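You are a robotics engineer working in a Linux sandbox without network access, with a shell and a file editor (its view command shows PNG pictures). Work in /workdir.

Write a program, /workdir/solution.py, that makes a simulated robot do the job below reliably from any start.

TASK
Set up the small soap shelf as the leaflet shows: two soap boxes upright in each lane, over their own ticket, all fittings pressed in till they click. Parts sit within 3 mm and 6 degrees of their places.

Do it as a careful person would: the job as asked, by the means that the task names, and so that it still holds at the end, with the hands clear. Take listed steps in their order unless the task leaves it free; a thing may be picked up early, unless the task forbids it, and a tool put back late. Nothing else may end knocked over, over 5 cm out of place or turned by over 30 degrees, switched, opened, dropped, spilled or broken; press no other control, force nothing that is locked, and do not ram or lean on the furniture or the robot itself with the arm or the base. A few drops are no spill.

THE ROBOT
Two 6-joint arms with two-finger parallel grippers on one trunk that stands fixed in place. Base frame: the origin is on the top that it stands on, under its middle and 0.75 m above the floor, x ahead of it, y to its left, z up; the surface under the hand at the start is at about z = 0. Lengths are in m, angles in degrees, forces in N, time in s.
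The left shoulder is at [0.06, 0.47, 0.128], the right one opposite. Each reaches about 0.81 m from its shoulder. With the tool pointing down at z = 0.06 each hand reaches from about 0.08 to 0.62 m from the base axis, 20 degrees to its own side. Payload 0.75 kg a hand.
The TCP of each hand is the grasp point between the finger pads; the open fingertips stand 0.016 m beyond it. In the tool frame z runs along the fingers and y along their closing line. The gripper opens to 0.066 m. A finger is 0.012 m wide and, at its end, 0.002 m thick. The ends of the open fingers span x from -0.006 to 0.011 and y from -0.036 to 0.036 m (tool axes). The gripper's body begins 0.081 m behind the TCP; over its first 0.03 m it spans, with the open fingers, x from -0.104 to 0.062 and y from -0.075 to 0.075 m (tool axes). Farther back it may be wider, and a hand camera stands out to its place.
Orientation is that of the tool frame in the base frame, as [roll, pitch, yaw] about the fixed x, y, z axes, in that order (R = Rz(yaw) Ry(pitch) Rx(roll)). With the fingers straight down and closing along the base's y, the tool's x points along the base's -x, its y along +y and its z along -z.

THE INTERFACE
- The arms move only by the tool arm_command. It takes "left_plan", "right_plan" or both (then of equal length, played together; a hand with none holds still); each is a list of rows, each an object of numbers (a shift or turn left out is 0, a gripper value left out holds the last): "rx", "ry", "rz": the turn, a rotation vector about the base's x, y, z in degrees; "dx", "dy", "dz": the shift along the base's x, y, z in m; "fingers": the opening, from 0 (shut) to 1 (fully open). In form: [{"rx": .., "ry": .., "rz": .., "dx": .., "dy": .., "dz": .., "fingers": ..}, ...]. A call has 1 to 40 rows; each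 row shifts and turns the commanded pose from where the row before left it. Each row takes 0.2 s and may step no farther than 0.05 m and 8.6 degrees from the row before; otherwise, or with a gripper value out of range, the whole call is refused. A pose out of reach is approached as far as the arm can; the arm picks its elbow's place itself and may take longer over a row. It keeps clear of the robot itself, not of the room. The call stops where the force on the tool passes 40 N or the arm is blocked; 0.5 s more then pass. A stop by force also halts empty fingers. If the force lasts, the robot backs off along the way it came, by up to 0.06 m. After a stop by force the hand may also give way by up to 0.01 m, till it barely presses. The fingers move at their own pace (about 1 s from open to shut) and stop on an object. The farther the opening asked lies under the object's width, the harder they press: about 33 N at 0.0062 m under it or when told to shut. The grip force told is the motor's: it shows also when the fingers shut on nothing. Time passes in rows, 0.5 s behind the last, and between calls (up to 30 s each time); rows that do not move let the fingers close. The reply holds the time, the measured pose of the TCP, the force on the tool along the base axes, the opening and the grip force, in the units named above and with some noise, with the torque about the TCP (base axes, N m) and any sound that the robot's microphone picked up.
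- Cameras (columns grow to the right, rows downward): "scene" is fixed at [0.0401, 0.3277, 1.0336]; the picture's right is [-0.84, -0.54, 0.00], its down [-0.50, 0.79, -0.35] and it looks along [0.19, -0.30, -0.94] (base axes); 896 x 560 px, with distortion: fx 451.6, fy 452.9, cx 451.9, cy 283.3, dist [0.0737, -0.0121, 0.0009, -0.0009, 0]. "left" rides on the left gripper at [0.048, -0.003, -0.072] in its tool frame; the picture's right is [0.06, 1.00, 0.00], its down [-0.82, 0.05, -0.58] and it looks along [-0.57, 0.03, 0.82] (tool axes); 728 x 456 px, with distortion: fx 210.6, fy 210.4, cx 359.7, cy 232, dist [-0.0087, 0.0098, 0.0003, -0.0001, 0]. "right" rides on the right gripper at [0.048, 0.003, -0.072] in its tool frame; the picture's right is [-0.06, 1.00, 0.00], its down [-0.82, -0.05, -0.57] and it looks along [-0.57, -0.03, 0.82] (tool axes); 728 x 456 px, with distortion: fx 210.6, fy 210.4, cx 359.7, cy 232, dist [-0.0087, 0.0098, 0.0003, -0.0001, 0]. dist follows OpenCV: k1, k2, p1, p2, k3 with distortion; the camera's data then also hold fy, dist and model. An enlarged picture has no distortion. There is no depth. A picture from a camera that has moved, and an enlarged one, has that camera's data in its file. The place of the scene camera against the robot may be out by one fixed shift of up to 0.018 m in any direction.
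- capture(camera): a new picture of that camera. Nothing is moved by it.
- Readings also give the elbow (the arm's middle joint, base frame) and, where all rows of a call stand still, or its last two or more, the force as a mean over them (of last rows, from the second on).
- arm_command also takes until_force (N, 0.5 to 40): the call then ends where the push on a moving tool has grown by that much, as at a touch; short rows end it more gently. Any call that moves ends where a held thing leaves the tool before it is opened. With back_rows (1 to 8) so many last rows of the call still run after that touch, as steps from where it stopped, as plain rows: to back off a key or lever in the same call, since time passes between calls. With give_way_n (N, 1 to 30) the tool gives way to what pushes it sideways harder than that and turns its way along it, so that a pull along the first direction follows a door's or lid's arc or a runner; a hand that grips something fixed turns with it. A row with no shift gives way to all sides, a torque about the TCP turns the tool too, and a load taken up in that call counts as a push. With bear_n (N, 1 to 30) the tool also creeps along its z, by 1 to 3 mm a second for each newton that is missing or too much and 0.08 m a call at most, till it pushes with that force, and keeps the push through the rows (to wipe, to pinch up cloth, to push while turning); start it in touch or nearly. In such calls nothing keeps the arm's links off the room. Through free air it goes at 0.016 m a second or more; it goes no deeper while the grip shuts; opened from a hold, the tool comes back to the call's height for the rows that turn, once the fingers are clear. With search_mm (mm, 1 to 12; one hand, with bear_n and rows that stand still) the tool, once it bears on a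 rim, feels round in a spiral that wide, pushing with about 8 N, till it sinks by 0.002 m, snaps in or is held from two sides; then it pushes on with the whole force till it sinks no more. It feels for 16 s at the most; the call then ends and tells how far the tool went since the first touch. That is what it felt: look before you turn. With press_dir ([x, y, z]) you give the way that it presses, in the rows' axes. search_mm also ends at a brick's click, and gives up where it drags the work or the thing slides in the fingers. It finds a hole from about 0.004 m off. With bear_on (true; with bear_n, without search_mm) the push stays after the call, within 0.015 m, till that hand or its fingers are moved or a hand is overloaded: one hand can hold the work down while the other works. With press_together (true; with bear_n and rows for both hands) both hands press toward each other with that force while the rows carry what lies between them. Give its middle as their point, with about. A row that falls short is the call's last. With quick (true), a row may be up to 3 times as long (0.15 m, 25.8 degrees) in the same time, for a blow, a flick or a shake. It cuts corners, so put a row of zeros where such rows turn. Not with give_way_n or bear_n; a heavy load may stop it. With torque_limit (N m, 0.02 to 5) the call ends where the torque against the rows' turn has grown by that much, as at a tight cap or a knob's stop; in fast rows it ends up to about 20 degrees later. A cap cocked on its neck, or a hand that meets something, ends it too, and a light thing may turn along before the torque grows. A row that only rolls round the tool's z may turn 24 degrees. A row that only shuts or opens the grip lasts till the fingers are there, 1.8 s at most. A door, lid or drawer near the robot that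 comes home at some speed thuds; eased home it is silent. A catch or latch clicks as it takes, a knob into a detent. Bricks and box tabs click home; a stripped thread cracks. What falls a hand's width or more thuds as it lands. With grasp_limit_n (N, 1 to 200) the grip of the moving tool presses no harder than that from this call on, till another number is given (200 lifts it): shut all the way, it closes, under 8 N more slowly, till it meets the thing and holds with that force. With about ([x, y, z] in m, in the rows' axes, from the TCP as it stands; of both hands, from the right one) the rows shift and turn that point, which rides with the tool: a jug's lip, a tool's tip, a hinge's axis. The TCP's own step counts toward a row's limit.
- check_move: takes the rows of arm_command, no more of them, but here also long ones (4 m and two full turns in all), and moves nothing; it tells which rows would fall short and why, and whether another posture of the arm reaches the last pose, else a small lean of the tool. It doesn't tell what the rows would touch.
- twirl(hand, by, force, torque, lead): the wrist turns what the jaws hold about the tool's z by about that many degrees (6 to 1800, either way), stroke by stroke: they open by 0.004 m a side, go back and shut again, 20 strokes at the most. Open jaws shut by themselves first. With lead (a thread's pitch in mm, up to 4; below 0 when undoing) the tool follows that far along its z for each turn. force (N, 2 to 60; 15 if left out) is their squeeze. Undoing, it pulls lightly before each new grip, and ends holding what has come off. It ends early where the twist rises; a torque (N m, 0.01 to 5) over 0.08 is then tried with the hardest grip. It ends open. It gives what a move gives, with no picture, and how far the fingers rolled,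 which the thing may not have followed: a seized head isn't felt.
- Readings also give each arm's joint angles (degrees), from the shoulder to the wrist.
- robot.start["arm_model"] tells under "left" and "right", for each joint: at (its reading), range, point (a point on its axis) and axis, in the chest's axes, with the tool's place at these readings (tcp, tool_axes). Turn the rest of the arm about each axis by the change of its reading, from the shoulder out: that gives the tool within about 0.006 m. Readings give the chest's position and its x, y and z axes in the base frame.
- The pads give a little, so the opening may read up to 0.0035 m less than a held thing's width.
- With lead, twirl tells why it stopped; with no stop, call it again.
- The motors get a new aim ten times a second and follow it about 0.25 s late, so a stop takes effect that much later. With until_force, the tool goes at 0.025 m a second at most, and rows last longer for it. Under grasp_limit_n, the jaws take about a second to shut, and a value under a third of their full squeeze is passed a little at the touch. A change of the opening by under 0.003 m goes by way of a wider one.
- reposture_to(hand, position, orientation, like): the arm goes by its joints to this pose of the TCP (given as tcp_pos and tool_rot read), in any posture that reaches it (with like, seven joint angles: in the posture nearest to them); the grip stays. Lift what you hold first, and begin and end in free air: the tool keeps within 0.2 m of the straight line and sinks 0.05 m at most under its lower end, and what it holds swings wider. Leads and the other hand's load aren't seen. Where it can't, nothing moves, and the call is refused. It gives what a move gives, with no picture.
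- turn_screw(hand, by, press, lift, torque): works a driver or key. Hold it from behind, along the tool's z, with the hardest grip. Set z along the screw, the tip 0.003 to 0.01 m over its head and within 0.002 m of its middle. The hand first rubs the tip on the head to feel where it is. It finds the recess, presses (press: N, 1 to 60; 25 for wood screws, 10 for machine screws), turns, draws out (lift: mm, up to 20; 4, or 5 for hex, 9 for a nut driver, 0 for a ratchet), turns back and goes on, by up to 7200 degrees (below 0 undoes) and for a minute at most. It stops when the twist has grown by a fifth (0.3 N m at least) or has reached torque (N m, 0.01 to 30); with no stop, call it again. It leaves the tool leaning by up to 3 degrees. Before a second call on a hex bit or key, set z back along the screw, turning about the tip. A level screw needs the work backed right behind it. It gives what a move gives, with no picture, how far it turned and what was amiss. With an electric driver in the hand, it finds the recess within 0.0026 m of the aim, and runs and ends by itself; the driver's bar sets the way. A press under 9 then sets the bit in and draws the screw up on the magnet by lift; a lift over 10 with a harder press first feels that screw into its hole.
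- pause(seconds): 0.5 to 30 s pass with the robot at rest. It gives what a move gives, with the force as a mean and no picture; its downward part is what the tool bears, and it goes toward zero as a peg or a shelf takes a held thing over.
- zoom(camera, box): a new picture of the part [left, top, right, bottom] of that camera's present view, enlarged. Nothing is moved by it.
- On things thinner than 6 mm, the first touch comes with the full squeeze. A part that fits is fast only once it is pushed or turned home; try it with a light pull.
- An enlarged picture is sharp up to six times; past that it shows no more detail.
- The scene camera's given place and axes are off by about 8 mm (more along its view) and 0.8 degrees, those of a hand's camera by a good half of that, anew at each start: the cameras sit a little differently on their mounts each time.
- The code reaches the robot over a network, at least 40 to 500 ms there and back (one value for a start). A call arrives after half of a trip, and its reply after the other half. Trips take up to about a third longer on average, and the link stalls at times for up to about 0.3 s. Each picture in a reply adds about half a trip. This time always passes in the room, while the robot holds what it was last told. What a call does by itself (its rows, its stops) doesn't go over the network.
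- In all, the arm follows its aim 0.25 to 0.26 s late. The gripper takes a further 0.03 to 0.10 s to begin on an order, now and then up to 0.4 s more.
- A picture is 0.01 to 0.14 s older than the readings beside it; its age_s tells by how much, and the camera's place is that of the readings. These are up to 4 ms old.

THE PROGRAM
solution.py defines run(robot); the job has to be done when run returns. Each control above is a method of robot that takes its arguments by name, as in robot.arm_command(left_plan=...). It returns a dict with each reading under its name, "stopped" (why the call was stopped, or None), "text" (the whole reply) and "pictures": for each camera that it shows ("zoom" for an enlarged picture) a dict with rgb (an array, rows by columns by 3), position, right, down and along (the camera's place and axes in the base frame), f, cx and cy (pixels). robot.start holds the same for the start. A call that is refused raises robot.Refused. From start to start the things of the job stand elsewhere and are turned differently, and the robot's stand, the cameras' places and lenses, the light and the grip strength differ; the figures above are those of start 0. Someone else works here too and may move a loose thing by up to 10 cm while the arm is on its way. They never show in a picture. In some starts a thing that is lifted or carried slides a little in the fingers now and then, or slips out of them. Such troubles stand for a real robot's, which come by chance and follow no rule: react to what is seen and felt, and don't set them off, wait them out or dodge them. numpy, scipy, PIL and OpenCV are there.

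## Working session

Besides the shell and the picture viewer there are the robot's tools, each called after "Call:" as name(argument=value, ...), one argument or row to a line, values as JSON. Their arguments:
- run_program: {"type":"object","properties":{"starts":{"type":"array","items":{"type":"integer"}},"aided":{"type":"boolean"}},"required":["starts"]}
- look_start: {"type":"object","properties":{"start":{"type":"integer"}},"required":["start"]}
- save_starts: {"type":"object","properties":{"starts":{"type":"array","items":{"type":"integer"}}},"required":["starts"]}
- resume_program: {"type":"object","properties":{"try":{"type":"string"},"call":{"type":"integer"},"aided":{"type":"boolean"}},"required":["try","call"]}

Start 0 reads:
t: 0.0
left_tcp_pos: [0.3395, 0.1013, 0.2151]
left_tool_rot: [179.4, -0.4, 179.9]
left_force: [-1.0, 0.2, 0.6]
left_moment: [0.0, 0.01, -0.01]
left_gripper_width: 0.0661
left_grip_force: 0.1
left_joint angles: [52.8, 21.8, 0.0, 62.4, 0.0, 96.5, 52.7]
left_elbow: [0.1611, 0.337, 0.3841]
right_tcp_pos: [0.3304, -0.128, 0.215]
right_tool_rot: [-179.5, -0.5, -179.9]
right_force: [1.9, 0.3, -0.5]
right_moment: [0.02, -0.03, 0.03]
right_gripper_width: 0.0661
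right_grip_force: 0.1
right_joint angles: [51.6, 15.7, 0.0, 71.6, 0.2, 93.4, 51.4]
right_elbow: [0.146, -0.3608, 0.4011]
chest position: [0.0002, -0.0002, 0.128]
chest axes: [[1.0, -0.0002, 0.0], [0.0002, 1.0, 0.0], [0.0, 0.0, 1.0]]
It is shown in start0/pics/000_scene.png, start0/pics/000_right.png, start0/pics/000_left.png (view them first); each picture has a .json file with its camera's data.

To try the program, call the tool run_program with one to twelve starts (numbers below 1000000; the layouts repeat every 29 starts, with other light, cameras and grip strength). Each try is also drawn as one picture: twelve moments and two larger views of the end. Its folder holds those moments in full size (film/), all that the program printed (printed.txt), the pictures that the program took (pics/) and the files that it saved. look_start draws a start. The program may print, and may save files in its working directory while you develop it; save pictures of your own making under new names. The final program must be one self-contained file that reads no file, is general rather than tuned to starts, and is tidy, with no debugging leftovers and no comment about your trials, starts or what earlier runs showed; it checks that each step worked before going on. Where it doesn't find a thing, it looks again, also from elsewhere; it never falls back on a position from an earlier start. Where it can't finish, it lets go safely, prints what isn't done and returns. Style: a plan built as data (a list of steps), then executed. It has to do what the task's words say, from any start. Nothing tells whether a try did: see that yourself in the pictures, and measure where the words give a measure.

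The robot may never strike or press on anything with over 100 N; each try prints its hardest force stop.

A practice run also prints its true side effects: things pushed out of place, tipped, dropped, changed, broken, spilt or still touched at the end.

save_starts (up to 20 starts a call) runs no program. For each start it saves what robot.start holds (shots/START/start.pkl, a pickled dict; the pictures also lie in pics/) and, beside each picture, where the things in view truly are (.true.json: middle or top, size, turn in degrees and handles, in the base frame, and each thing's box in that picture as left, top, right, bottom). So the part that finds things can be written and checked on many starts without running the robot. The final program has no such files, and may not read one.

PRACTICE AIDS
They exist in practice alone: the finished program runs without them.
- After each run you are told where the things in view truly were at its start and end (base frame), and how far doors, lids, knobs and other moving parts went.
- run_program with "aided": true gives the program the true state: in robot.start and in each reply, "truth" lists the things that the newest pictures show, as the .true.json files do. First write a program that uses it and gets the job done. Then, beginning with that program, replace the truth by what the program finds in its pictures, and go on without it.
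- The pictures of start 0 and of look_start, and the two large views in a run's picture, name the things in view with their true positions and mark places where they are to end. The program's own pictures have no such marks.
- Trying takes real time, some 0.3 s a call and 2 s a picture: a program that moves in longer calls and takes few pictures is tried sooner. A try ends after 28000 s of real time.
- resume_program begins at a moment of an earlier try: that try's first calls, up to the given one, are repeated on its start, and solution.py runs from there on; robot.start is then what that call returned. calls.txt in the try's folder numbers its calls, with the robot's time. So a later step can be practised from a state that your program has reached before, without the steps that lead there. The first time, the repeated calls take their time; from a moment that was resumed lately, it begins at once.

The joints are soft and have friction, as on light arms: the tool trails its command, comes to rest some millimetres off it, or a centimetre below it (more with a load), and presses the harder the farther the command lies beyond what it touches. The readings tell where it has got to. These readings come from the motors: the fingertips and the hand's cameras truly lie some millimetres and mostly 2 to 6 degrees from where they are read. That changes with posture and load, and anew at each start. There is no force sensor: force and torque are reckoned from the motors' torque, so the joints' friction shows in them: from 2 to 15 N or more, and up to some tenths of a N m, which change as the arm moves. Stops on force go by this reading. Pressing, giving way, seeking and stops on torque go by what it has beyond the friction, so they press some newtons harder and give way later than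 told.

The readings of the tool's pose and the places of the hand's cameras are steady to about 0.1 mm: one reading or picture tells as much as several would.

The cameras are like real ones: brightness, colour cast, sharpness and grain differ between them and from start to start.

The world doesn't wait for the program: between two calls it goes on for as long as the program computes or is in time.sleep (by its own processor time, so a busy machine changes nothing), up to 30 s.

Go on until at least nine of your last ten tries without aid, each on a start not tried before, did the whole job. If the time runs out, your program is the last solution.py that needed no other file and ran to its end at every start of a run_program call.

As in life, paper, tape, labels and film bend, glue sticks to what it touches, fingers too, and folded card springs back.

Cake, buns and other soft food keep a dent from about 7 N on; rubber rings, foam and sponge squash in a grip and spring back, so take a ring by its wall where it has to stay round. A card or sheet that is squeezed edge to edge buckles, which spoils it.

```bash
cd /workdir; ls -laR . | head -60; cat start0/pics/*.json; nproc; free -g; python3 -c "import cv2, numpy, scipy; print(cv2.__version__, numpy.__version__, scipy.__version__)"
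```

```text
.:
total 16
drwxr-xr-x  4 agent agent 4096 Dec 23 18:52 .
drwxr-xr-x 22 root  root  4096 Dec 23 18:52 ..
drwxr-xr-x  2 agent agent 4096 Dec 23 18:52 pics
drwxr-xr-x  3 agent agent 4096 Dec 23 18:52 start0

./pics:
total 8
drwxr-xr-x 2 agent agent 4096 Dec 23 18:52 .
drwxr-xr-x 4 agent agent 4096 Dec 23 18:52 ..

./start0:
total 12
drwxr-xr-x 3 agent agent 4096 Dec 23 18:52 .
drwxr-xr-x 4 agent agent 4096 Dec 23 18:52 ..
drwxr-xr-x 2 agent agent 4096 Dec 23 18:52 pics

./start0/pics:
total 1612
drwxr-xr-x 2 agent agent   4096 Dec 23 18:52 .
drwxr-xr-x 3 agent agent   4096 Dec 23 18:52 ..
-rw-r--r-- 1 agent agent    276 Jan  1  1970 000_left.json
-rw-r--r-- 1 agent agent 499103 Jan  1  1970 000_left.png
-rw-r--r-- 1 agent agent    277 Jan  1  1970 000_right.json
-rw-r--r-- 1 agent agent 455308 Jan  1  1970 000_right.png
-rw-r--r-- 1 agent agent    277 Jan  1  1970 000_scene.json
-rw-r--r-- 1 agent agent 669846 Jan  1  1970 000_scene.png
{"position": [0.2927, 0.0981, 0.2881], "right": [-0.0582, 0.9982, 0.0112], "down": [0.8204, 0.0415, 0.5704], "along": [0.569, 0.0424, -0.8213], "f": 210.6, "cx": 359.7, "cy": 232.0, "fy": 210.4, "dist": [-0.0087, 0.0098, 0.0003, -0.0001, 0], "model": "radial", "age_s": 0.036}{"position": [0.2827, -0.1244, 0.288], "right": [0.058, 0.9983, -0.0084], "down": [0.8219, -0.043, 0.5681], "along": [0.5668, -0.0399, -0.8229], "f": 210.6, "cx": 359.7, "cy": 232.0, "fy": 210.4, "dist": [-0.0087, 0.0098, 0.0003, -0.0001, 0], "model": "radial", "age_s": 0.031}{"position": [0.0401, 0.3277, 1.0336], "right": [-0.8448, -0.5351, 0.0], "down": [-0.5003, 0.7899, -0.3546], "along": [0.1898, -0.2996, -0.935], "f": 451.6, "cx": 451.9, "cy": 283.3, "fy": 452.9, "dist": [0.0737, -0.0121, 0.0009, -0.0009, 0], "model": "radial", "age_s": 0.029}2
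               total        used        free      shared  buff/cache   available
Mem:               3           0           3           0           0           3
Swap:              0           0           0
4.12.0 2.3.5 1.16.1
```

View /workdir/start0/pics/000_scene.png

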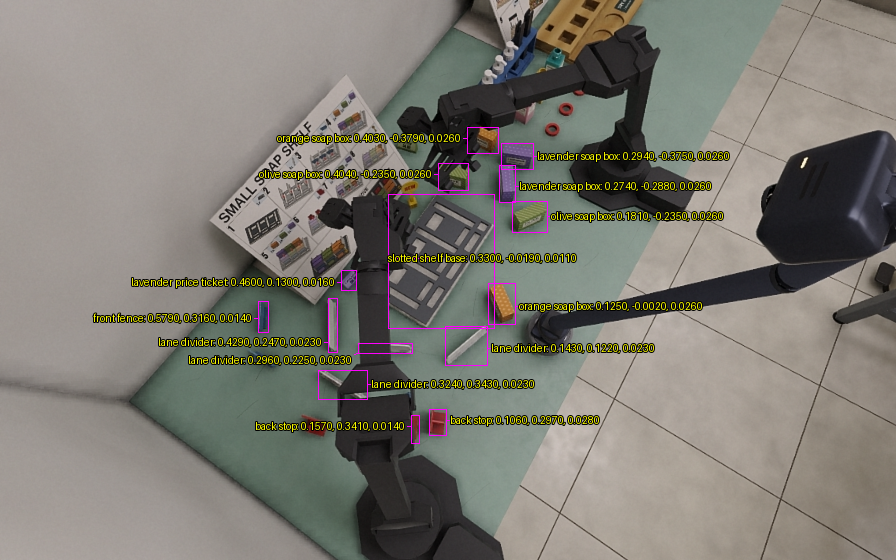

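View /workdir/start0/pics/000_right.png

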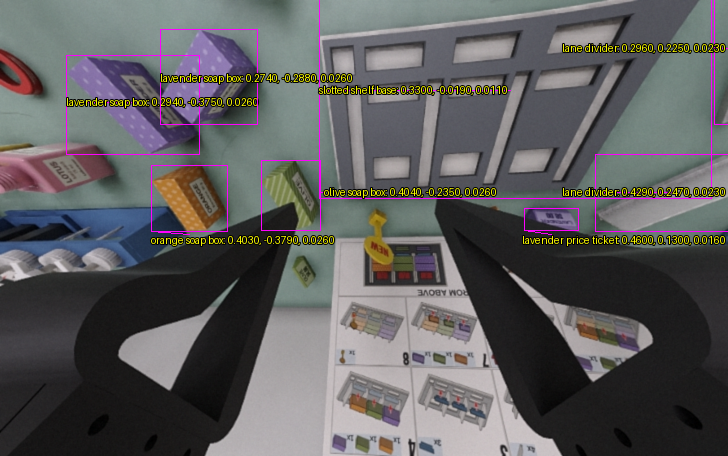

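View /workdir/start0/pics/000_left.png

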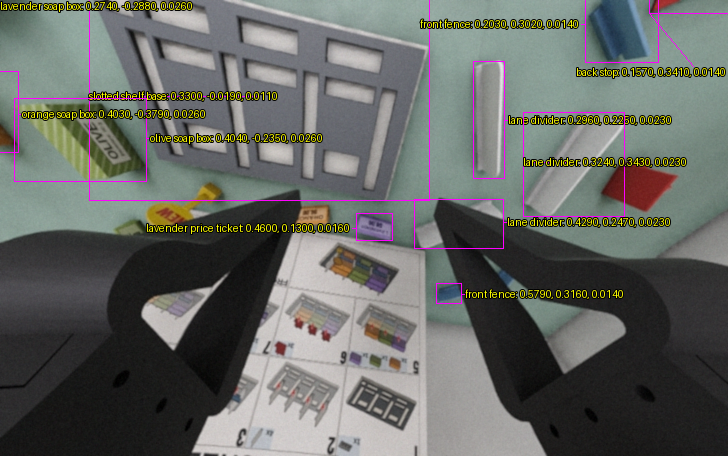

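Call:
save_starts(
  starts=[0,1,2,3,4,5,6,7,8,9,10,11,12,13,14,15,16,17,18,19],
)

```text
shots/0: start.pkl, pics/000_scene.true.json, pics/000_right.true.json, pics/000_left.true.json
shots/1: start.pkl, pics/000_scene.true.json, pics/000_right.true.json, pics/000_left.true.json
shots/2: start.pkl, pics/000_scene.true.json, pics/000_right.true.json, pics/000_left.true.json
shots/3: start.pkl, pics/000_scene.true.json, pics/000_right.true.json, pics/000_left.true.json
shots/4: start.pkl, pics/000_scene.true.json, pics/000_right.true.json, pics/000_left.true.json
shots/5: start.pkl, pics/000_scene.true.json, pics/000_right.true.json, pics/000_left.true.json
shots/6: start.pkl, pics/000_scene.true.json, pics/000_right.true.json, pics/000_left.true.json
shots/7: start.pkl, pics/000_scene.true.json, pics/000_right.true.json, pics/000_left.true.json
shots/8: start.pkl, pics/000_scene.true.json, pics/000_right.true.json, pics/000_left.true.json
shots/9: start.pkl, pics/000_scene.true.json, pics/000_right.true.json, pics/000_left.true.json
shots/10: start.pkl, pics/000_scene.true.json, pics/000_right.true.json, pics/000_left.true.json
shots/11: start.pkl, pics/000_scene.true.json, pics/000_right.true.json, pics/000_left.true.json
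shots/12: start.pkl, pics/000_scene.true.json, pics/000_right.true.json, pics/000_left.true.json
shots/13: start.pkl, pics/000_scene.true.json, pics/000_right.true.json, pics/000_left.true.json
shots/14: start.pkl, pics/000_scene.true.json, pics/000_right.true.json, pics/000_left.true.json
shots/15: start.pkl, pics/000_scene.true.json, pics/000_right.true.json, pics/000_left.true.json
shots/16: start.pkl, pics/000_scene.true.json, pics/000_right.true.json, pics/000_left.true.json
shots/17: start.pkl, pics/000_scene.true.json, pics/000_right.true.json, pics/000_left.true.json
shots/18: start.pkl, pics/000_scene.true.json, pics/000_right.true.json, pics/000_left.true.json
shots/19: start.pkl, pics/000_scene.true.json, pics/000_right.true.json, pics/000_left.true.json
```

Call:
look_start(
  start=1,
)

```text
t: 0.0
left_tcp_pos: [0.3034, 0.1829, 0.2811]
left_tool_rot: [179.6, -0.4, -180.0]
left_force: [0.8, 0.1, 0.2]
left_moment: [0.03, 0.03, 0.02]
left_gripper_width: 0.066
left_grip_force: 0.0
left_joint angles: [49.7, 4.7, 0.0, 74.0, 0.0, 101.9, 49.6]
left_elbow: [0.114, 0.4061, 0.4218]
right_tcp_pos: [0.2697, -0.1058, 0.2151]
right_tool_rot: [-179.4, -0.4, 180.0]
right_force: [-0.5, 0.6, 0.7]
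right_moment: [0.01, 0.02, 0.0]
right_gripper_width: 0.066
right_grip_force: 0.2
right_joint angles: [60.1, 12.5, 0.0, 76.2, 0.0, 92.1, 60.0]
right_elbow: [0.1211, -0.3631, 0.408]
chest position: [0.0001, 0.0, 0.1279]
chest axes: [[1.0, -0.0002, 0.0], [0.0002, 1.0, 0.0], [0.0, 0.0, 1.0]]
pictures: runs/002_start1/pics/000_scene.png, runs/002_start1/pics/000_right.png, runs/002_start1/pics/000_left.png
```

```bash
cd /workdir; ls shots/0 shots/0/pics; cat shots/0/pics/000_scene.true.json; echo; python3 -c "
import pickle
d=pickle.load(open('shots/0/start.pkl','rb'))
for k,v in d.items():
    if k=='pictures':
        for c,p in v.items(): print(c,{a:(b if a!='rgb' else b.shape) for a,b in p.items()})
    else: print(k,':',v)
"
```

```text
shots/0:
pics
start.pkl

shots/0/pics:
000_left.json
000_left.png
000_left.true.json
000_right.json
000_right.png
000_right.true.json
000_scene.json
000_scene.png
000_scene.true.json
{"time_s": 0.0, "things": [{"name": "slotted shelf base", "centre": [0.33, -0.019, 0.011], "size": [0.312, 0.172, 0.021], "yaw": -90.0, "tilt": 0, "foot_top_z": [0.0, 0.021], "box": [388, 194, 494, 328]}, {"name": "lavender soap box", "centre": [0.294, -0.375, 0.026], "size": [0.076, 0.03, 0.052], "yaw": 21.0, "tilt": 0, "foot_top_z": [0.0, 0.052], "box": [501, 143, 533, 169]}, {"name": "lavender soap box", "centre": [0.274, -0.288, 0.026], "size": [0.076, 0.03, 0.052], "yaw": -55.0, "tilt": 0, "foot_top_z": [0.0, 0.052], "box": [499, 165, 515, 202]}, {"name": "olive soap box", "centre": [0.404, -0.235, 0.026], "size": [0.076, 0.03, 0.052], "yaw": 16.0, "tilt": 0, "foot_top_z": [0.0, 0.052], "box": [438, 163, 468, 190]}, {"name": "olive soap box", "centre": [0.181, -0.235, 0.026], "size": [0.076, 0.03, 0.052], "yaw": 59.0, "tilt": 0, "foot_top_z": [0.0, 0.052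], "box": [512, 201, 547, 232]}, {"name": "orange soap box", "centre": [0.403, -0.379, 0.026], "size": [0.076, 0.03, 0.052], "yaw": -178.0, "tilt": 0, "foot_top_z": [0.0, 0.052], "box": [467, 127, 498, 153]}, {"name": "orange soap box", "centre": [0.125, -0.002, 0.026], "size": [0.076, 0.03, 0.052], "yaw": 143.0, "tilt": 0, "foot_top_z": [0.0, 0.052], "box": [488, 283, 515, 324]}, {"name": "lane divider", "centre": [0.143, 0.122, 0.023], "size": [0.014, 0.116, 0.046], "yaw": 163.0, "tilt": 0, "foot_top_z": [0.0, 0.046], "box": [445, 326, 487, 365]}, {"name": "lane divider", "centre": [0.296, 0.225, 0.023], "size": [0.014, 0.116, 0.046], "yaw": -61.0, "tilt": 0, "foot_top_z": [0.0, 0.046], "box": [358, 343, 412, 353]}, {"name": "lane divider", "centre": [0.324, 0.343, 0.023], "size": [0.014, 0.116, 0.046], "yaw": 91.0, "tilt": 0, "foot_top_z": [0.0, 0.046], "box": [318, 370, 367, 399]}, {"name": "lane divider", "centre": [0.429, 0.247, 0.023], "size": [0.014, 0.116, 0.046], "yaw": 39.0, "tilt": 0, "foot_top_z": [0.0, 0.046], "box": [328, 298, 337, 352]}, {"name": "front fence", "centre": [0.579, 0.316, 0.014], "size": [0.068, 0.014, 0.027], "yaw": 127.0, "tilt": 0, "foot_top_z": [0.0, 0.027], "box": [258, 301, 268, 332]}, {"name": "back stop", "centre": [0.106, 0.297, 0.028], "size": [0.044, 0.028, 0.056], "yaw": 116.0, "tilt": 0, "foot_top_z": [0.0, 0.056], "box": [429, 409, 446, 435]}, {"name": "lavender price ticket", "centre": [0.46, 0.13, 0.016], "size": [0.054, 0.016, 0.031], "yaw": -96.0, "tilt": 0, "foot_top_z": [0.0, 0.031], "box": [341, 270, 356, 290]}, {"name": "front fence", "centre": [0.203, 0.302, 0.014], "size": [0.068, 0.014, 0.027], "yaw": 61.0, "tilt": 0, "foot_top_z": [0.0, 0.027]}, {"name": "back stop", "centre": [0.157, 0.341, 0.014], "size": [0.044,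 0.028, 0.056], "yaw": 28.0, "tilt": 90, "foot_top_z": [0.0, 0.028], "box": [411, 415, 419, 443]}]}
stopped : None
text : t: 0.0
left_tcp_pos: [0.3395, 0.1013, 0.2151]
left_tool_rot: [179.4, -0.4, 179.9]
left_force: [-1.0, 0.2, 0.6]
left_moment: [0.0, 0.01, -0.01]
left_gripper_width: 0.0661
left_grip_force: 0.1
left_joint angles: [52.8, 21.8, 0.0, 62.4, 0.0, 96.5, 52.7]
left_elbow: [0.1611, 0.337, 0.3841]
right_tcp_pos: [0.3304, -0.128, 0.215]
right_tool_rot: [-179.5, -0.5, -179.9]
right_force: [1.9, 0.3, -0.5]
right_moment: [0.02, -0.03, 0.03]
right_gripper_width: 0.0661
right_grip_force: 0.1
right_joint angles: [51.6, 15.7, 0.0, 71.6, 0.2, 93.4, 51.4]
right_elbow: [0.146, -0.3608, 0.4011]
chest position: [0.0002, -0.0002, 0.128]
chest axes: [[1.0, -0.0002, 0.0], [0.0002, 1.0, 0.0], [0.0, 0.0, 1.0]]
t : 0.0
left_tcp_pos : [0.3395, 0.1013, 0.2151]
left_tool_rot : [179.4, -0.4, 179.9]
left_force : [-1.0, 0.2, 0.6]
left_moment : [0.0, 0.01, -0.01]
left_gripper_width : 0.0661
left_grip_force : 0.1
left_joint angles : [52.8, 21.8, 0.0, 62.4, 0.0, 96.5, 52.7]
left_elbow : [0.1611, 0.337, 0.3841]
right_tcp_pos : [0.3304, -0.128, 0.215]
right_tool_rot : [-179.5, -0.5, -179.9]
right_force : [1.9, 0.3, -0.5]
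right_moment : [0.02, -0.03, 0.03]
right_gripper_width : 0.0661
right_grip_force : 0.1
right_joint angles : [51.6, 15.7, 0.0, 71.6, 0.2, 93.4, 51.4]
right_elbow : [0.146, -0.3608, 0.4011]
chest position : [0.0002, -0.0002, 0.128]
chest axes : [[1.0, -0.0002, 0.0], [0.0002, 1.0, 0.0], [0.0, 0.0, 1.0]]
scene {'position': array([0.0401, 0.3277, 1.0336]), 'right': array([-0.8448, -0.5351,  0.    ]), 'down': array([-0.5003,  0.7899, -0.3546]), 'along': array([ 0.1898, -0.2996, -0.935 ]), 'f': 451.6, 'cx': 451.9, 'cy': 283.3, 'fy': 452.9, 'dist': array([ 0.0737, -0.0121,  0.0009, -0.0009,  0.    ]), 'model': 'radial', 'age_s': 0.029, 'rgb': (560, 896, 3)}
right {'position': array([ 0.2827, -0.1244,  0.288 ]), 'right': array([ 0.058 ,  0.9983, -0.0084]), 'down': array([ 0.8219, -0.043 ,  0.5681]), 'along': array([ 0.5668, -0.0399, -0.8229]), 'f': 210.6, 'cx': 359.7, 'cy': 232.0, 'fy': 210.4, 'dist': array([-0.0087,  0.0098,  0.0003, -0.0001,  0.    ]), 'model': 'radial', 'age_s': 0.031, 'rgb': (456, 728, 3)}
left {'position': array([0.2927, 0.0981, 0.2881]), 'right': array([-0.0582,  0.9982,  0.0112]), 'down': array([0.8204, 0.0415, 0.5704]), 'along': array([ 0.569 ,  0.0424, -0.8213]), 'f': 210.6, 'cx': 359.7, 'cy': 232.0, 'fy': 210.4, 'dist': array([-0.0087,  0.0098,  0.0003, -0.0001,  0.    ]), 'model': 'radial', 'age_s': 0.036, 'rgb': (456, 728, 3)}
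arm_model : {'left': {'at': [52.85, 21.83, 0.0, 62.36, -0.04, 96.54, 52.73], 'range': [[-175.0, 175.0], [-104.0, 70.0], [0.0, 0.0], [2.0, 178.0], [-175.0, 175.0], [-105.0, 126.0], [-175.0, 175.0]], 'point': [[0.06, 0.47, -0.048], [0.06, 0.47, 0.0], [0.06, 0.47, 0.0], [0.1607, 0.337, 0.2564], [0.2809, 0.1784, 0.2767], [0.341, 0.0991, 0.2868], [0.3402, 0.1002, 0.1821]], 'axis': [[0.0, 0.0, -1.0], [0.7971, 0.6039, 0.0], [0.0, 0.0, 0.0], [0.7971, 0.6039, 0.0], [-0.6008, 0.793, -0.1013], [0.797, 0.604, 0.0006], [0.0071, -0.0104, 0.9999]], 'slides': [False, False, False, False, False, False, False], 'tcp': [0.3396, 0.1012, 0.0871], 'tool_axes': [[-1.0, 0.0012, 0.0063], [0.0013, 0.9999, 0.0104], [-0.0063, 0.0104, -0.9999]]}, 'right': {'at': [51.62, 15.69, 0.0, 71.61, 0.15, 93.39, 51.45], 'range': [[-175.0, 175.0], [-104.0, 70.0], [0.0, 0.0], [2.0, 178.0], [-175.0, 175.0], [-105.0, 126.0], [-175.0, 175.0]], 'point': [[0.06, -0.47, -0.048], [0.06, -0.47, 0.0], [0.06, -0.47, 0.0], [0.146, -0.3615, 0.2727], [0.27, -0.2048, 0.2821], [0.332, -0.1265, 0.2868], [0.331, -0.1274, 0.1821]], 'axis': [[0.0, 0.0, 1.0], [-0.7839, 0.6209, 0.0], [0.0, 0.0, 0.0], [-0.7839, 0.6209, 0.0], [0.6202, 0.783, 0.047], [-0.784, 0.6208, 0.0026], [-0.0097, -0.0079, -0.9999]], 'slides': [False, False, False, False, False, False, False], 'tcp': [0.3302, -0.1281, 0.0871], 'tool_axes': [[-1.0, -0.0023, 0.0089], [-0.0023, 1.0, -0.0079], [-0.0089, -0.0079, -0.9999]]}}
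```

View /workdir/runs/002_start1/pics/000_scene.png

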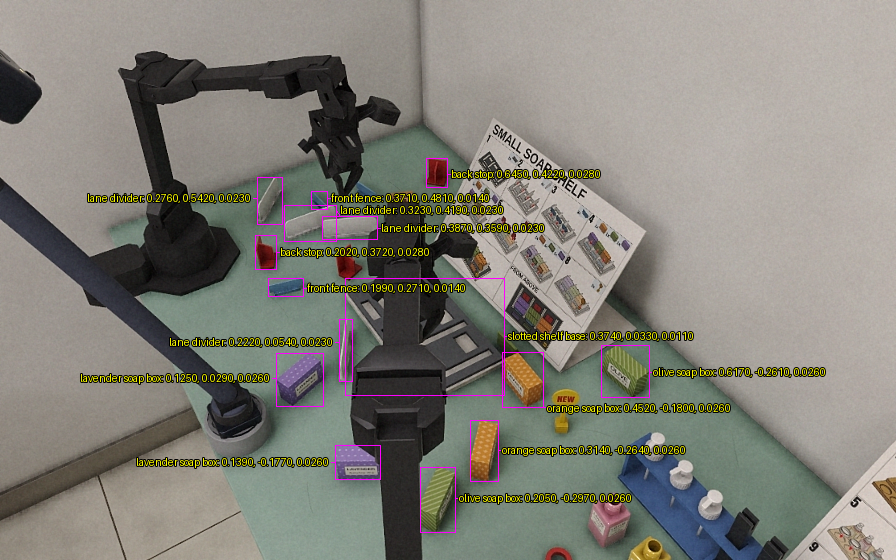

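```bash
cd /workdir; mkdir -p dev; cat > dev/lst.py <<'E'
import json,glob,sys,pickle
import numpy as np
for s in range(20):
    th={}
    for c in ['scene','left','right']:
        for t in json.load(open(f'shots/{s}/pics/000_{c}.true.json'))['things']:
            th[(t['name'],tuple(t['centre']))]=t
    d=pickle.load(open(f'shots/{s}/start.pkl','rb'))
    print('=== start',s,'cam',d['pictures']['scene']['position'],d['pictures']['scene']['f'],d['pictures']['scene']['rgb'].shape, d['left_tcp_pos'],d['right_tcp_pos'])
    if s<6:
      for k in sorted(th): 
        t=th[k]; print('  ',t['name'],t['centre'],t['size'],t['yaw'],t['tilt'],{a:b for a,b in t.items() if a not in('name','centre','size','yaw','tilt','box','foot_top_z')})
E
python3 dev/lst.py
python3 -c "
import cv2,numpy as np
ims=[cv2.imread(f'shots/{s}/pics/000_scene.png') for s in range(2,6)]
cv2.imwrite('dev/m.png',np.vstack([np.hstack(ims[:2]),np.hstack(ims[2:])]))
"
```

```text
=== start 0 cam [0.0401 0.3277 1.0336] 451.6 (560, 896, 3) [0.3395, 0.1013, 0.2151] [0.3304, -0.128, 0.215]
   back stop [0.106, 0.297, 0.028] [0.044, 0.028, 0.056] 116.0 0 {}
   back stop [0.157, 0.341, 0.014] [0.044, 0.028, 0.056] 28.0 90 {}
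   front fence [0.203, 0.302, 0.014] [0.068, 0.014, 0.027] 61.0 0 {}
   front fence [0.579, 0.316, 0.014] [0.068, 0.014, 0.027] 127.0 0 {}
   lane divider [0.143, 0.122, 0.023] [0.014, 0.116, 0.046] 163.0 0 {}
   lane divider [0.296, 0.225, 0.023] [0.014, 0.116, 0.046] -61.0 0 {}
   lane divider [0.324, 0.343, 0.023] [0.014, 0.116, 0.046] 91.0 0 {}
   lane divider [0.429, 0.247, 0.023] [0.014, 0.116, 0.046] 39.0 0 {}
   lavender price ticket [0.46, 0.13, 0.016] [0.054, 0.016, 0.031] -96.0 0 {}
   lavender soap box [0.274, -0.288, 0.026] [0.076, 0.03, 0.052] -55.0 0 {}
   lavender soap box [0.294, -0.375, 0.026] [0.076, 0.03, 0.052] 21.0 0 {}
   olive soap box [0.181, -0.235, 0.026] [0.076, 0.03, 0.052] 59.0 0 {}
   olive soap box [0.404, -0.235, 0.026] [0.076, 0.03, 0.052] 16.0 0 {}
   orange soap box [0.125, -0.002, 0.026] [0.076, 0.03, 0.052] 143.0 0 {}
   orange soap box [0.403, -0.379, 0.026] [0.076, 0.03, 0.052] -178.0 0 {}
   slotted shelf base [0.33, -0.019, 0.011] [0.312, 0.172, 0.021] -90.0 0 {}
=== start 1 cam [-0.1046 -0.8017  1.0525] 745.1 (560, 896, 3) [0.3034, 0.1829, 0.2811] [0.2697, -0.1058, 0.2151]
   back stop [0.202, 0.372, 0.028] [0.044, 0.028, 0.056] -120.0 0 {}
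   back stop [0.645, 0.422, 0.028] [0.044, 0.028, 0.056] 135.0 0 {}
   front fence [0.199, 0.271, 0.014] [0.068, 0.014, 0.027] -12.0 0 {}
   front fence [0.371, 0.481, 0.014] [0.068, 0.014, 0.027] -85.0 0 {}
   lane divider [0.222, 0.054, 0.023] [0.014, 0.116, 0.046] 148.0 0 {}
   lane divider [0.276, 0.542, 0.023] [0.014, 0.116, 0.046] 138.0 0 {}
   lane divider [0.323, 0.419, 0.023] [0.014, 0.116, 0.046] 89.0 0 {}
   lane divider [0.387, 0.359, 0.023] [0.014, 0.116, 0.046] -115.0 0 {}
   lavender price ticket [0.485, 0.312, 0.016] [0.054, 0.016, 0.031] -144.0 0 {}
   lavender soap box [0.125, 0.029, 0.026] [0.076, 0.03, 0.052] -160.0 0 {}
   lavender soap box [0.139, -0.177, 0.026] [0.076, 0.03, 0.052] -32.0 0 {}
   olive soap box [0.205, -0.297, 0.026] [0.076, 0.03, 0.052] -145.0 0 {}
   olive soap box [0.617, -0.261, 0.026] [0.076, 0.03, 0.052] 94.0 0 {}
   orange soap box [0.314, -0.264, 0.026] [0.076, 0.03, 0.052] 45.0 0 {}
   orange soap box [0.452, -0.18, 0.026] [0.076, 0.03, 0.052] -92.0 0 {}
   slotted shelf base [0.374, 0.033, 0.011] [0.312, 0.172, 0.021] -90.0 0 {}
=== start 2 cam [-0.1133  0.3495  1.3632] 745.1 (560, 896, 3) [0.329, 0.1314, 0.2167] [0.3397, -0.1004, 0.2154]
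   back stop [0.555, 0.463, 0.028] [0.044, 0.028, 0.056] -114.0 0 {}
   back stop [0.559, 0.314, 0.028] [0.044, 0.028, 0.056] -134.0 0 {}
   front fence [0.476, 0.022, 0.014] [0.068, 0.014, 0.027] -77.0 0 {}
   front fence [0.619, 0.385, 0.014] [0.068, 0.014, 0.027] 80.0 0 {}
   lane divider [0.138, 0.267, 0.023] [0.014, 0.116, 0.046] 13.0 0 {}
   lane divider [0.257, 0.408, 0.023] [0.014, 0.116, 0.046] -57.0 0 {}
   lane divider [0.372, 0.371, 0.023] [0.014, 0.116, 0.046] -159.0 0 {}
   lane divider [0.428, 0.454, 0.023] [0.014, 0.116, 0.046] 175.0 0 {}
   lavender price ticket [0.43, 0.26, 0.016] [0.054, 0.016, 0.031] -38.0 0 {}
   lavender soap box [0.371, -0.397, 0.026] [0.076, 0.03, 0.052] -177.0 0 {}
   lavender soap box [0.463, -0.243, 0.026] [0.076, 0.03, 0.052] -72.0 0 {}
   olive soap box [0.39, -0.156, 0.026] [0.076, 0.03, 0.052] -105.0 0 {}
   olive soap box [0.591, -0.274, 0.026] [0.076, 0.03, 0.052] 50.0 0 {}
   orange soap box [0.215, -0.248, 0.026] [0.076, 0.03, 0.052] -14.0 0 {}
   orange soap box [0.253, -0.318, 0.026] [0.076, 0.03, 0.052] 4.0 0 {}
   slotted shelf base [0.24, 0.037, 0.011] [0.312, 0.172, 0.021] -160.0 0 {}
=== start 3 cam [-0.1669  0.042   1.4738] 723.8 (560, 896, 3) [0.3425, 0.2399, 0.2159] [0.3439, -0.0853, 0.2482]
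   back stop [0.555, 0.402, 0.028] [0.044, 0.028, 0.056] -117.0 0 {}
   back stop [0.595, 0.309, 0.028] [0.044, 0.028, 0.056] -131.0 0 {}
   front fence [0.5, 0.141, 0.014] [0.068, 0.014, 0.027] 71.0 0 {}
   front fence [0.637, 0.506, 0.014] [0.068, 0.014, 0.027] 107.0 0 {}
   lane divider [0.216, 0.204, 0.023] [0.014, 0.116, 0.046] 46.0 0 {}
   lane divider [0.25, 0.471, 0.023] [0.014, 0.116, 0.046] -114.0 0 {}
   lane divider [0.258, 0.347, 0.023] [0.014, 0.116, 0.046] -31.0 0 {}
   lane divider [0.413, 0.541, 0.023] [0.014, 0.116, 0.046] -1.0 0 {}
   lavender price ticket [0.43, 0.258, 0.016] [0.054, 0.016, 0.031] -141.0 0 {}
   lavender soap box [0.405, -0.165, 0.026] [0.076, 0.03, 0.052] -42.0 0 {}
   lavender soap box [0.594, -0.257, 0.026] [0.076, 0.03, 0.052] 88.0 0 {}
   olive soap box [0.101, -0.174, 0.026] [0.076, 0.03, 0.052] 101.0 0 {}
   olive soap box [0.404, -0.355, 0.026] [0.076, 0.03, 0.052] -1.0 0 {}
   orange soap box [0.222, -0.002, 0.026] [0.076, 0.03, 0.052] -173.0 0 {}
   orange soap box [0.303, -0.302, 0.026] [0.076, 0.03, 0.052] -59.0 0 {}
   slotted shelf base [0.378, 0.05, 0.011] [0.312, 0.172, 0.021] -90.0 0 {}
=== start 4 cam [ 0.0064 -0.4473  0.8997] 629.7 (560, 896, 3) [0.3457, 0.2361, 0.2574] [0.3453, -0.0791, 0.2138]
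   back stop [0.488, 0.376, 0.028] [0.044, 0.028, 0.056] -15.0 0 {}
   back stop [0.492, 0.302, 0.028] [0.044, 0.028, 0.056] 69.0 0 {}
   front fence [0.461, 0.464, 0.014] [0.068, 0.014, 0.027] -103.0 0 {}
   front fence [0.606, 0.309, 0.014] [0.068, 0.014, 0.027] 167.0 0 {}
   lane divider [0.156, 0.138, 0.023] [0.014, 0.116, 0.046] 67.0 0 {}
   lane divider [0.283, 0.277, 0.023] [0.014, 0.116, 0.046] -101.0 0 {}
   lane divider [0.294, 0.465, 0.023] [0.014, 0.116, 0.046] -11.0 0 {}
   lane divider [0.402, 0.327, 0.023] [0.014, 0.116, 0.046] -166.0 0 {}
   lavender price ticket [0.243, 0.035, 0.016] [0.054, 0.016, 0.031] 19.0 0 {}
   lavender soap box [0.272, -0.352, 0.026] [0.076, 0.03, 0.052] -48.0 0 {}
   lavender soap box [0.4, -0.33, 0.026] [0.076, 0.03, 0.052] 118.0 0 {}
   olive soap box [0.139, 0.021, 0.026] [0.076, 0.03, 0.052] -149.0 0 {}
   olive soap box [0.195, -0.189, 0.026] [0.076, 0.03, 0.052] 168.0 0 {}
   orange soap box [0.227, -0.06, 0.026] [0.076, 0.03, 0.052] -163.0 0 {}
   orange soap box [0.565, -0.245, 0.026] [0.076, 0.03, 0.052] 85.0 0 {}
   slotted shelf base [0.398, 0.059, 0.011] [0.312, 0.172, 0.021] -88.0 0 {}
=== start 5 cam [ 0.0735 -0.1997  1.0777] 631.3 (560, 896, 3) [0.3684, 0.1987, 0.2152] [0.3306, -0.1273, 0.2156]
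   back stop [0.314, 0.439, 0.028] [0.044, 0.028, 0.056] 2.0 0 {}
   back stop [0.494, 0.344, 0.028] [0.044, 0.028, 0.056] -61.0 0 {}
   front fence [0.445, 0.253, 0.014] [0.068, 0.014, 0.027] -162.0 0 {}
   front fence [0.475, 0.546, 0.014] [0.068, 0.014, 0.027] -161.0 0 {}
   lane divider [0.176, 0.13, 0.023] [0.014, 0.116, 0.046] 56.0 0 {}
   lane divider [0.233, 0.479, 0.023] [0.014, 0.116, 0.046] 148.0 0 {}
   lane divider [0.408, 0.349, 0.023] [0.014, 0.116, 0.046] 135.0 0 {}
   lane divider [0.562, 0.396, 0.023] [0.014, 0.116, 0.046] 0.0 0 {}
   lavender price ticket [0.507, 0.022, 0.016] [0.054, 0.016, 0.031] -25.0 0 {}
   lavender soap box [0.298, -0.379, 0.026] [0.076, 0.03, 0.052] 170.0 0 {}
   lavender soap box [0.354, -0.292, 0.026] [0.076, 0.03, 0.052] -106.0 0 {}
   olive soap box [0.248, -0.118, 0.026] [0.076, 0.03, 0.052] 86.0 0 {}
   olive soap box [0.273, -0.225, 0.026] [0.076, 0.03, 0.052] -36.0 0 {}
   orange soap box [0.445, -0.283, 0.026] [0.076, 0.03, 0.052] -86.0 0 {}
   orange soap box [0.512, -0.339, 0.026] [0.076, 0.03, 0.052] 91.0 0 {}
   slotted shelf base [0.378, 0.05, 0.011] [0.312, 0.172, 0.021] -90.0 0 {}
=== start 6 cam [0.1221 0.0556 1.0821] 614.3 (560, 896, 3) [0.3618, 0.2096, 0.2163] [0.2812, -0.0707, 0.2564]
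=== start 7 cam [0.0783 0.1804 1.1557] 661.2 (560, 896, 3) [0.3339, 0.119, 0.2155] [0.3274, -0.1352, 0.2165]
=== start 8 cam [-0.0801 -0.5765  0.7905] 576.4 (560, 896, 3) [0.3378, 0.1077, 0.2144] [0.3195, -0.1538, 0.2373]
=== start 9 cam [-0.2388 -0.6998  1.5212] 745.1 (560, 896, 3) [0.3235, 0.2665, 0.2658] [0.3513, -0.047, 0.2135]
=== start 10 cam [-0.0089  0.0398  1.1081] 664.7 (560, 896, 3) [0.3422, 0.0915, 0.2142] [0.3488, -0.2299, 0.2164]
=== start 11 cam [0.0967 0.1429 1.1073] 745.1 (560, 896, 3) [0.3072, 0.1768, 0.253] [0.3503, -0.0538, 0.2134]
=== start 12 cam [-0.0978 -0.2562  1.4181] 745.1 (560, 896, 3) [0.2956, 0.1958, 0.2974] [0.3331, -0.1185, 0.2151]
=== start 13 cam [-0.0211  0.2439  1.3857] 745.1 (560, 896, 3) [0.3467, 0.0717, 0.2144] [0.3151, -0.1614, 0.2158]
=== start 14 cam [ 0.0472 -0.1657  1.0985] 575.4 (560, 896, 3) [0.3589, 0.2153, 0.2164] [0.3302, -0.1272, 0.2148]
=== start 15 cam [-0.4165 -0.5978  0.4401] 735.1 (560, 896, 3) [0.3476, 0.0697, 0.2142] [0.3621, -0.2099, 0.2162]
=== start 16 cam [0.0563 0.3848 1.0811] 539.0 (560, 896, 3) [0.3712, 0.1933, 0.2155] [0.3317, -0.125, 0.2154]
=== start 17 cam [-0.0724  0.3677  1.3708] 745.1 (560, 896, 3) [0.3795, 0.1772, 0.2159] [0.3355, -0.1127, 0.2153]
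=== start 18 cam [-0.0912 -0.2338  1.4126] 616.8 (560, 896, 3) [0.331, 0.126, 0.2156] [0.2676, -0.1115, 0.2704]
=== start 19 cam [0.0917 0.3257 1.0559] 488.2 (560, 896, 3) [0.2752, 0.0925, 0.2758] [0.2914, -0.2019, 0.2874]
```

View /workdir/dev/m.png

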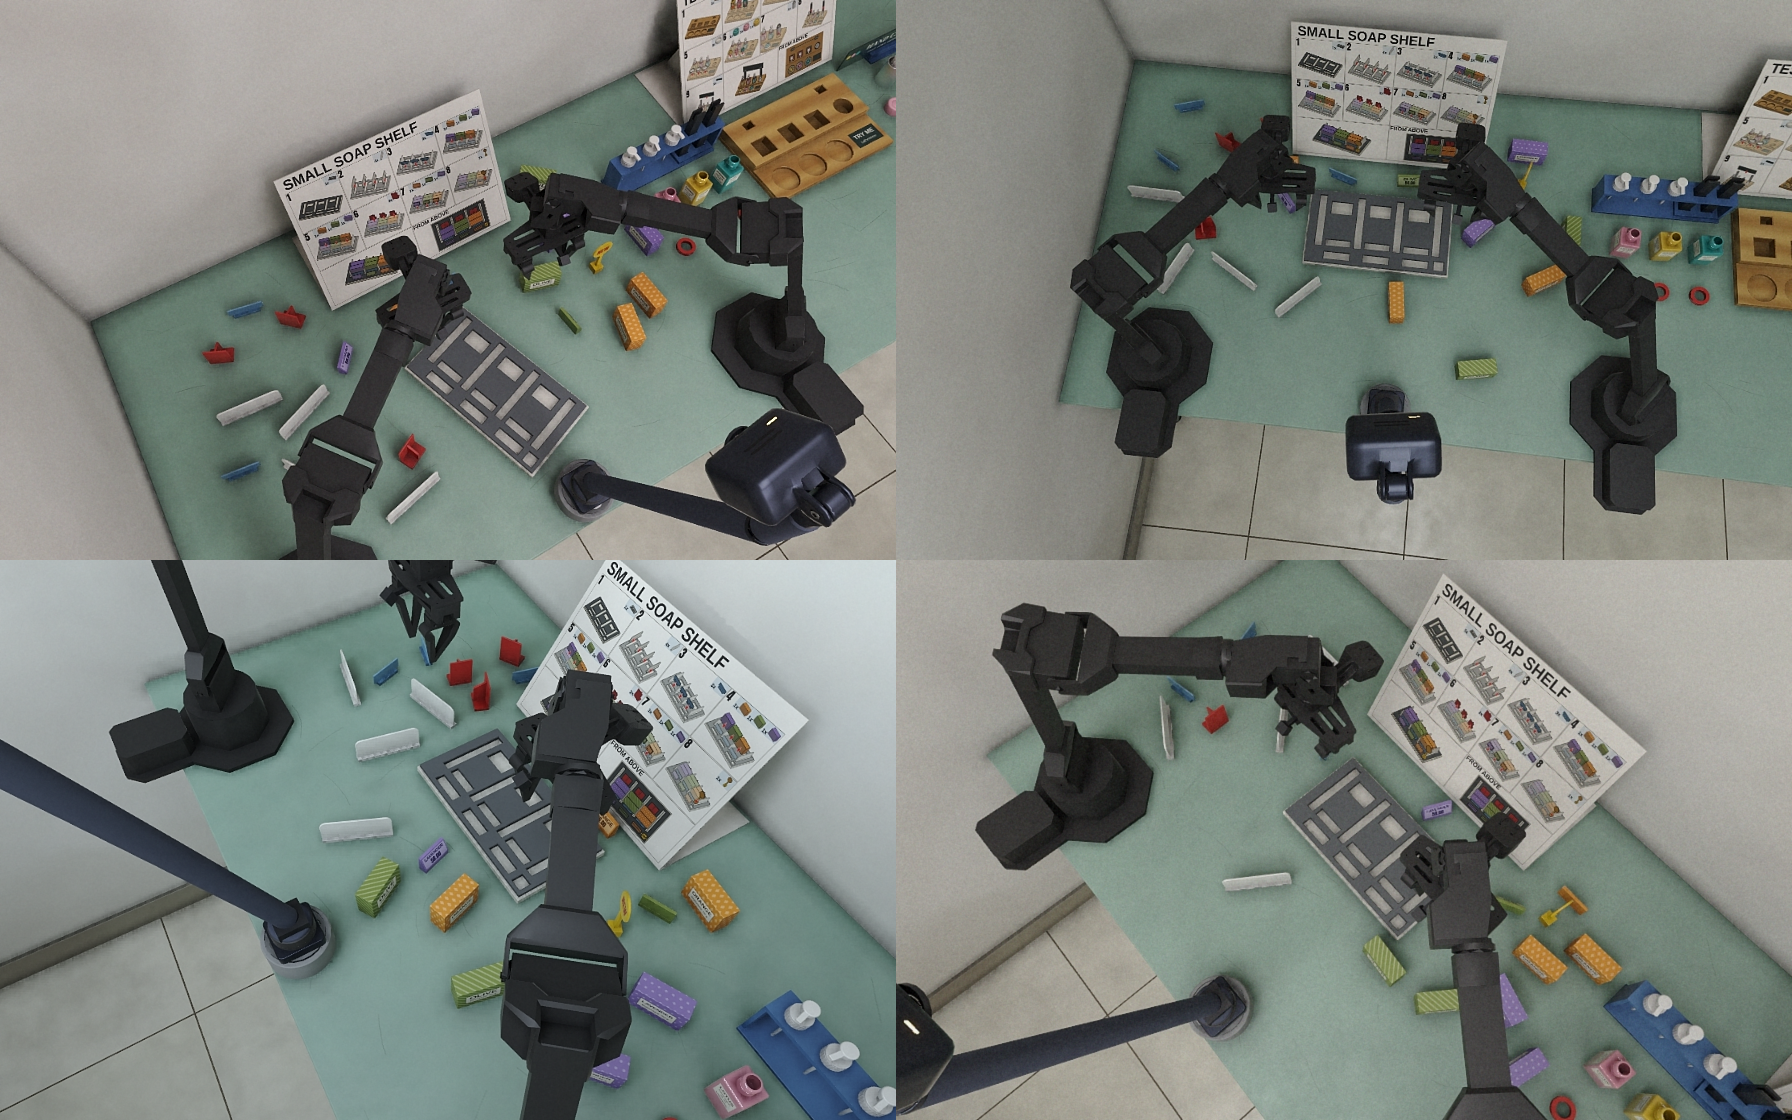

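```bash
cd /workdir; cat > solution.py <<'E'
import numpy as np, cv2, pickle
def run(robot):
    s=robot.start
    print(s.keys())
    print(s.get('truth'))
    rows=[{"dx":-0.02,"dy":0.035,"dz":0.01}]*6
    rr=[{"dx":-0.02,"dy":-0.035,"dz":0.01}]*6
    r=robot.arm_command(left_plan=rows,right_plan=rr)
    print(r['text'])
    print(r.keys(), r['pictures'].keys())
    r=robot.capture(camera='scene')
    print(r['text'])
    print(r.get('truth'))
    for box in ([385,15,620,170],[390,20,510,95],[500,30,620,105],[385,75,505,150],[490,100,610,175],[390,170,570,285],[200,80,400,205],[200,200,400,325],[560,120,760,245]):
        r=robot.zoom(camera='scene',box=box)
        print(r['text'])
        print({k:(v if k!='rgb' else v.shape) for k,v in r['pictures']['zoom'].items()})
E
```

```text
(no output)
```

Call:
run_program(
  starts=[3],
  aided=true,
)

```text
start 3: the program ran to its end; ended at 3 s after 11 calls; force stops 0; side effects: none; picture: runs/003_start3/film.png
truly, at the start (base frame, m): slotted shelf base middle [0.378, 0.05, 0.011], turned -90.0 degrees; lavender soap box middle [0.594, -0.257, 0.026], turned 88.0 degrees; lavender soap box middle [0.405, -0.165, 0.026], turned -42.0 degrees; olive soap box middle [0.404, -0.355, 0.026], turned -1.0 degrees; olive soap box middle [0.101, -0.174, 0.026], turned 101.0 degrees; orange soap box middle [0.303, -0.302, 0.026], turned -59.0 degrees; orange soap box middle [0.222, -0.002, 0.026], turned -173.0 degrees; lane divider middle [0.216, 0.204, 0.023], turned 46.0 degrees; lane divider middle [0.258, 0.347, 0.023], turned -31.0 degrees; lane divider middle [0.25, 0.471, 0.023], turned -114.0 degrees; lane divider middle [0.413, 0.541, 0.023], turned -1.0 degrees; front fence middle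 [0.5, 0.141, 0.014], turned 71.0 degrees; back stop middle [0.595, 0.309, 0.028], turned -131.0 degrees; lavender price ticket middle [0.43, 0.258, 0.016], turned -141.0 degrees; front fence middle [0.637, 0.506, 0.014], turned 107.0 degrees; back stop middle [0.555, 0.402, 0.028], turned -117.0 degrees
truly, at the end (base frame, m): slotted shelf base middle [0.378, 0.05, 0.011], turned -90.0 degrees; lavender soap box middle [0.594, -0.257, 0.026], turned 88.0 degrees; lavender soap box middle [0.405, -0.165, 0.026], turned -42.0 degrees; olive soap box middle [0.404, -0.355, 0.026], turned -1.0 degrees; olive soap box middle [0.101, -0.174, 0.026], turned 101.0 degrees; orange soap box middle [0.303, -0.302, 0.026], turned -59.0 degrees; orange soap box middle [0.222, -0.002, 0.026], turned -173.0 degrees; lane divider middle [0.216, 0.204, 0.023], turned 46.0 degrees; lane divider middle [0.258, 0.347, 0.023], turned -31.0 degrees; lane divider middle [0.25, 0.471, 0.023], turned -114.0 degrees; lane divider middle [0.413, 0.541, 0.023], turned -1.0 degrees; front fence middle [0.5, 0.141, 0.014], turned 71.0 degrees; back stop middle [0.595, 0.309, 0.028], turned -131.0 degrees; lavender price ticket middle [0.43, 0.258, 0.016], turned -141.0 degrees; front fence middle [0.637, 0.506, 0.014], turned 107.0 degrees; back stop middle [0.555, 0.402, 0.028], turned -117.0 degrees
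8.2, 'age_s': 0.098, 'rgb': (563, 896, 3)}
7.50 times; it has an f, cx and cy of its own
{'position': array([-0.1669,  0.042 ,  1.4738]), 'right': array([ 0.1091, -0.994 ,  0.    ]), 'down': array([-0.952 , -0.1045, -0.2876]), 'along': array([ 0.2859,  0.0314, -0.9578]), 'f': 5432.1, 'cx': 461.7, 'cy': 1959.6, 'age_s': 0.105, 'rgb': (563, 896, 3)}
7.52 times; it has an f, cx and cy of its own
{'position': array([-0.1669,  0.042 ,  1.4738]), 'right': array([ 0.1091, -0.994 ,  0.    ]), 'down': array([-0.952 , -0.1045, -0.2876]), 'along': array([ 0.2859,  0.0314, -0.9578]), 'f': 5439.4, 'cx': -359.0, 'cy': 1886.5, 'age_s': 0.112, 'rgb': (563, 896, 3)}
7.49 times; it has an f, cx and cy of its own
{'position': array([-0.1669,  0.042 ,  1.4738]), 'right': array([ 0.1091, -0.994 ,  0.    ]), 'down': array([-0.952 , -0.1045, -0.2876]), 'along': array([ 0.2859,  0.0314, -0.9578]), 'f': 5421.1, 'cx': 499.2, 'cy': 1551.7, 'age_s': 0.095, 'rgb': (563, 896, 3)}
7.50 times; it has an f, cx and cy of its own
{'position': array([-0.1669,  0.042 ,  1.4738]), 'right': array([ 0.1091, -0.994 ,  0.    ]), 'down': array([-0.952 , -0.1045, -0.2876]), 'along': array([ 0.2859,  0.0314, -0.9578]), 'f': 5428.4, 'cx': -285.0, 'cy': 1367.4, 'age_s': 0.102, 'rgb': (563, 896, 3)}
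4.92 times; it has an f, cx and cy of its own
{'position': array([-0.1669,  0.042 ,  1.4738]), 'right': array([ 0.1091, -0.994 ,  0.    ]), 'down': array([-0.952 , -0.1045, -0.2876]), 'along': array([ 0.2859,  0.0314, -0.9578]), 'f': 3560.2, 'cx': 310.0, 'cy': 554.9, 'age_s': 0.095, 'rgb': (563, 896, 3)}
4.53 times; it has an f, cx and cy of its own
{'position': array([-0.1669,  0.042 ,  1.4738]), 'right': array([ 0.1091, -0.994 ,  0.    ]), 'down': array([-0.952 , -0.1045, -0.2876]), 'along': array([ 0.2859,  0.0314, -0.9578]), 'f': 3278.2, 'cx': 1129.3, 'cy': 913.3, 'age_s': 0.102, 'rgb': (563, 896, 3)}
4.53 times; it has an f, cx and cy of its own
{'position': array([-0.1669,  0.042 ,  1.4738]), 'right': array([ 0.1091, -0.994 ,  0.    ]), 'down': array([-0.952 , -0.1045, -0.2876]), 'along': array([ 0.2859,  0.0314, -0.9578]), 'f': 3275.9, 'cx': 1129.9, 'cy': 375.3, 'age_s': 0.119, 'rgb': (563, 896, 3)}
4.53 times; it has an f, cx and cy of its own
{'position': array([-0.1669,  0.042 ,  1.4738]), 'right': array([ 0.1091, -0.994 ,  0.    ]), 'down': array([-0.952 , -0.1045, -0.2876]), 'along': array([ 0.2859,  0.0314, -0.9578]), 'f': 3280.2, 'cx': -486.3, 'cy': 734.5, 'age_s': 0.102, 'rgb': (563, 896, 3)}
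```

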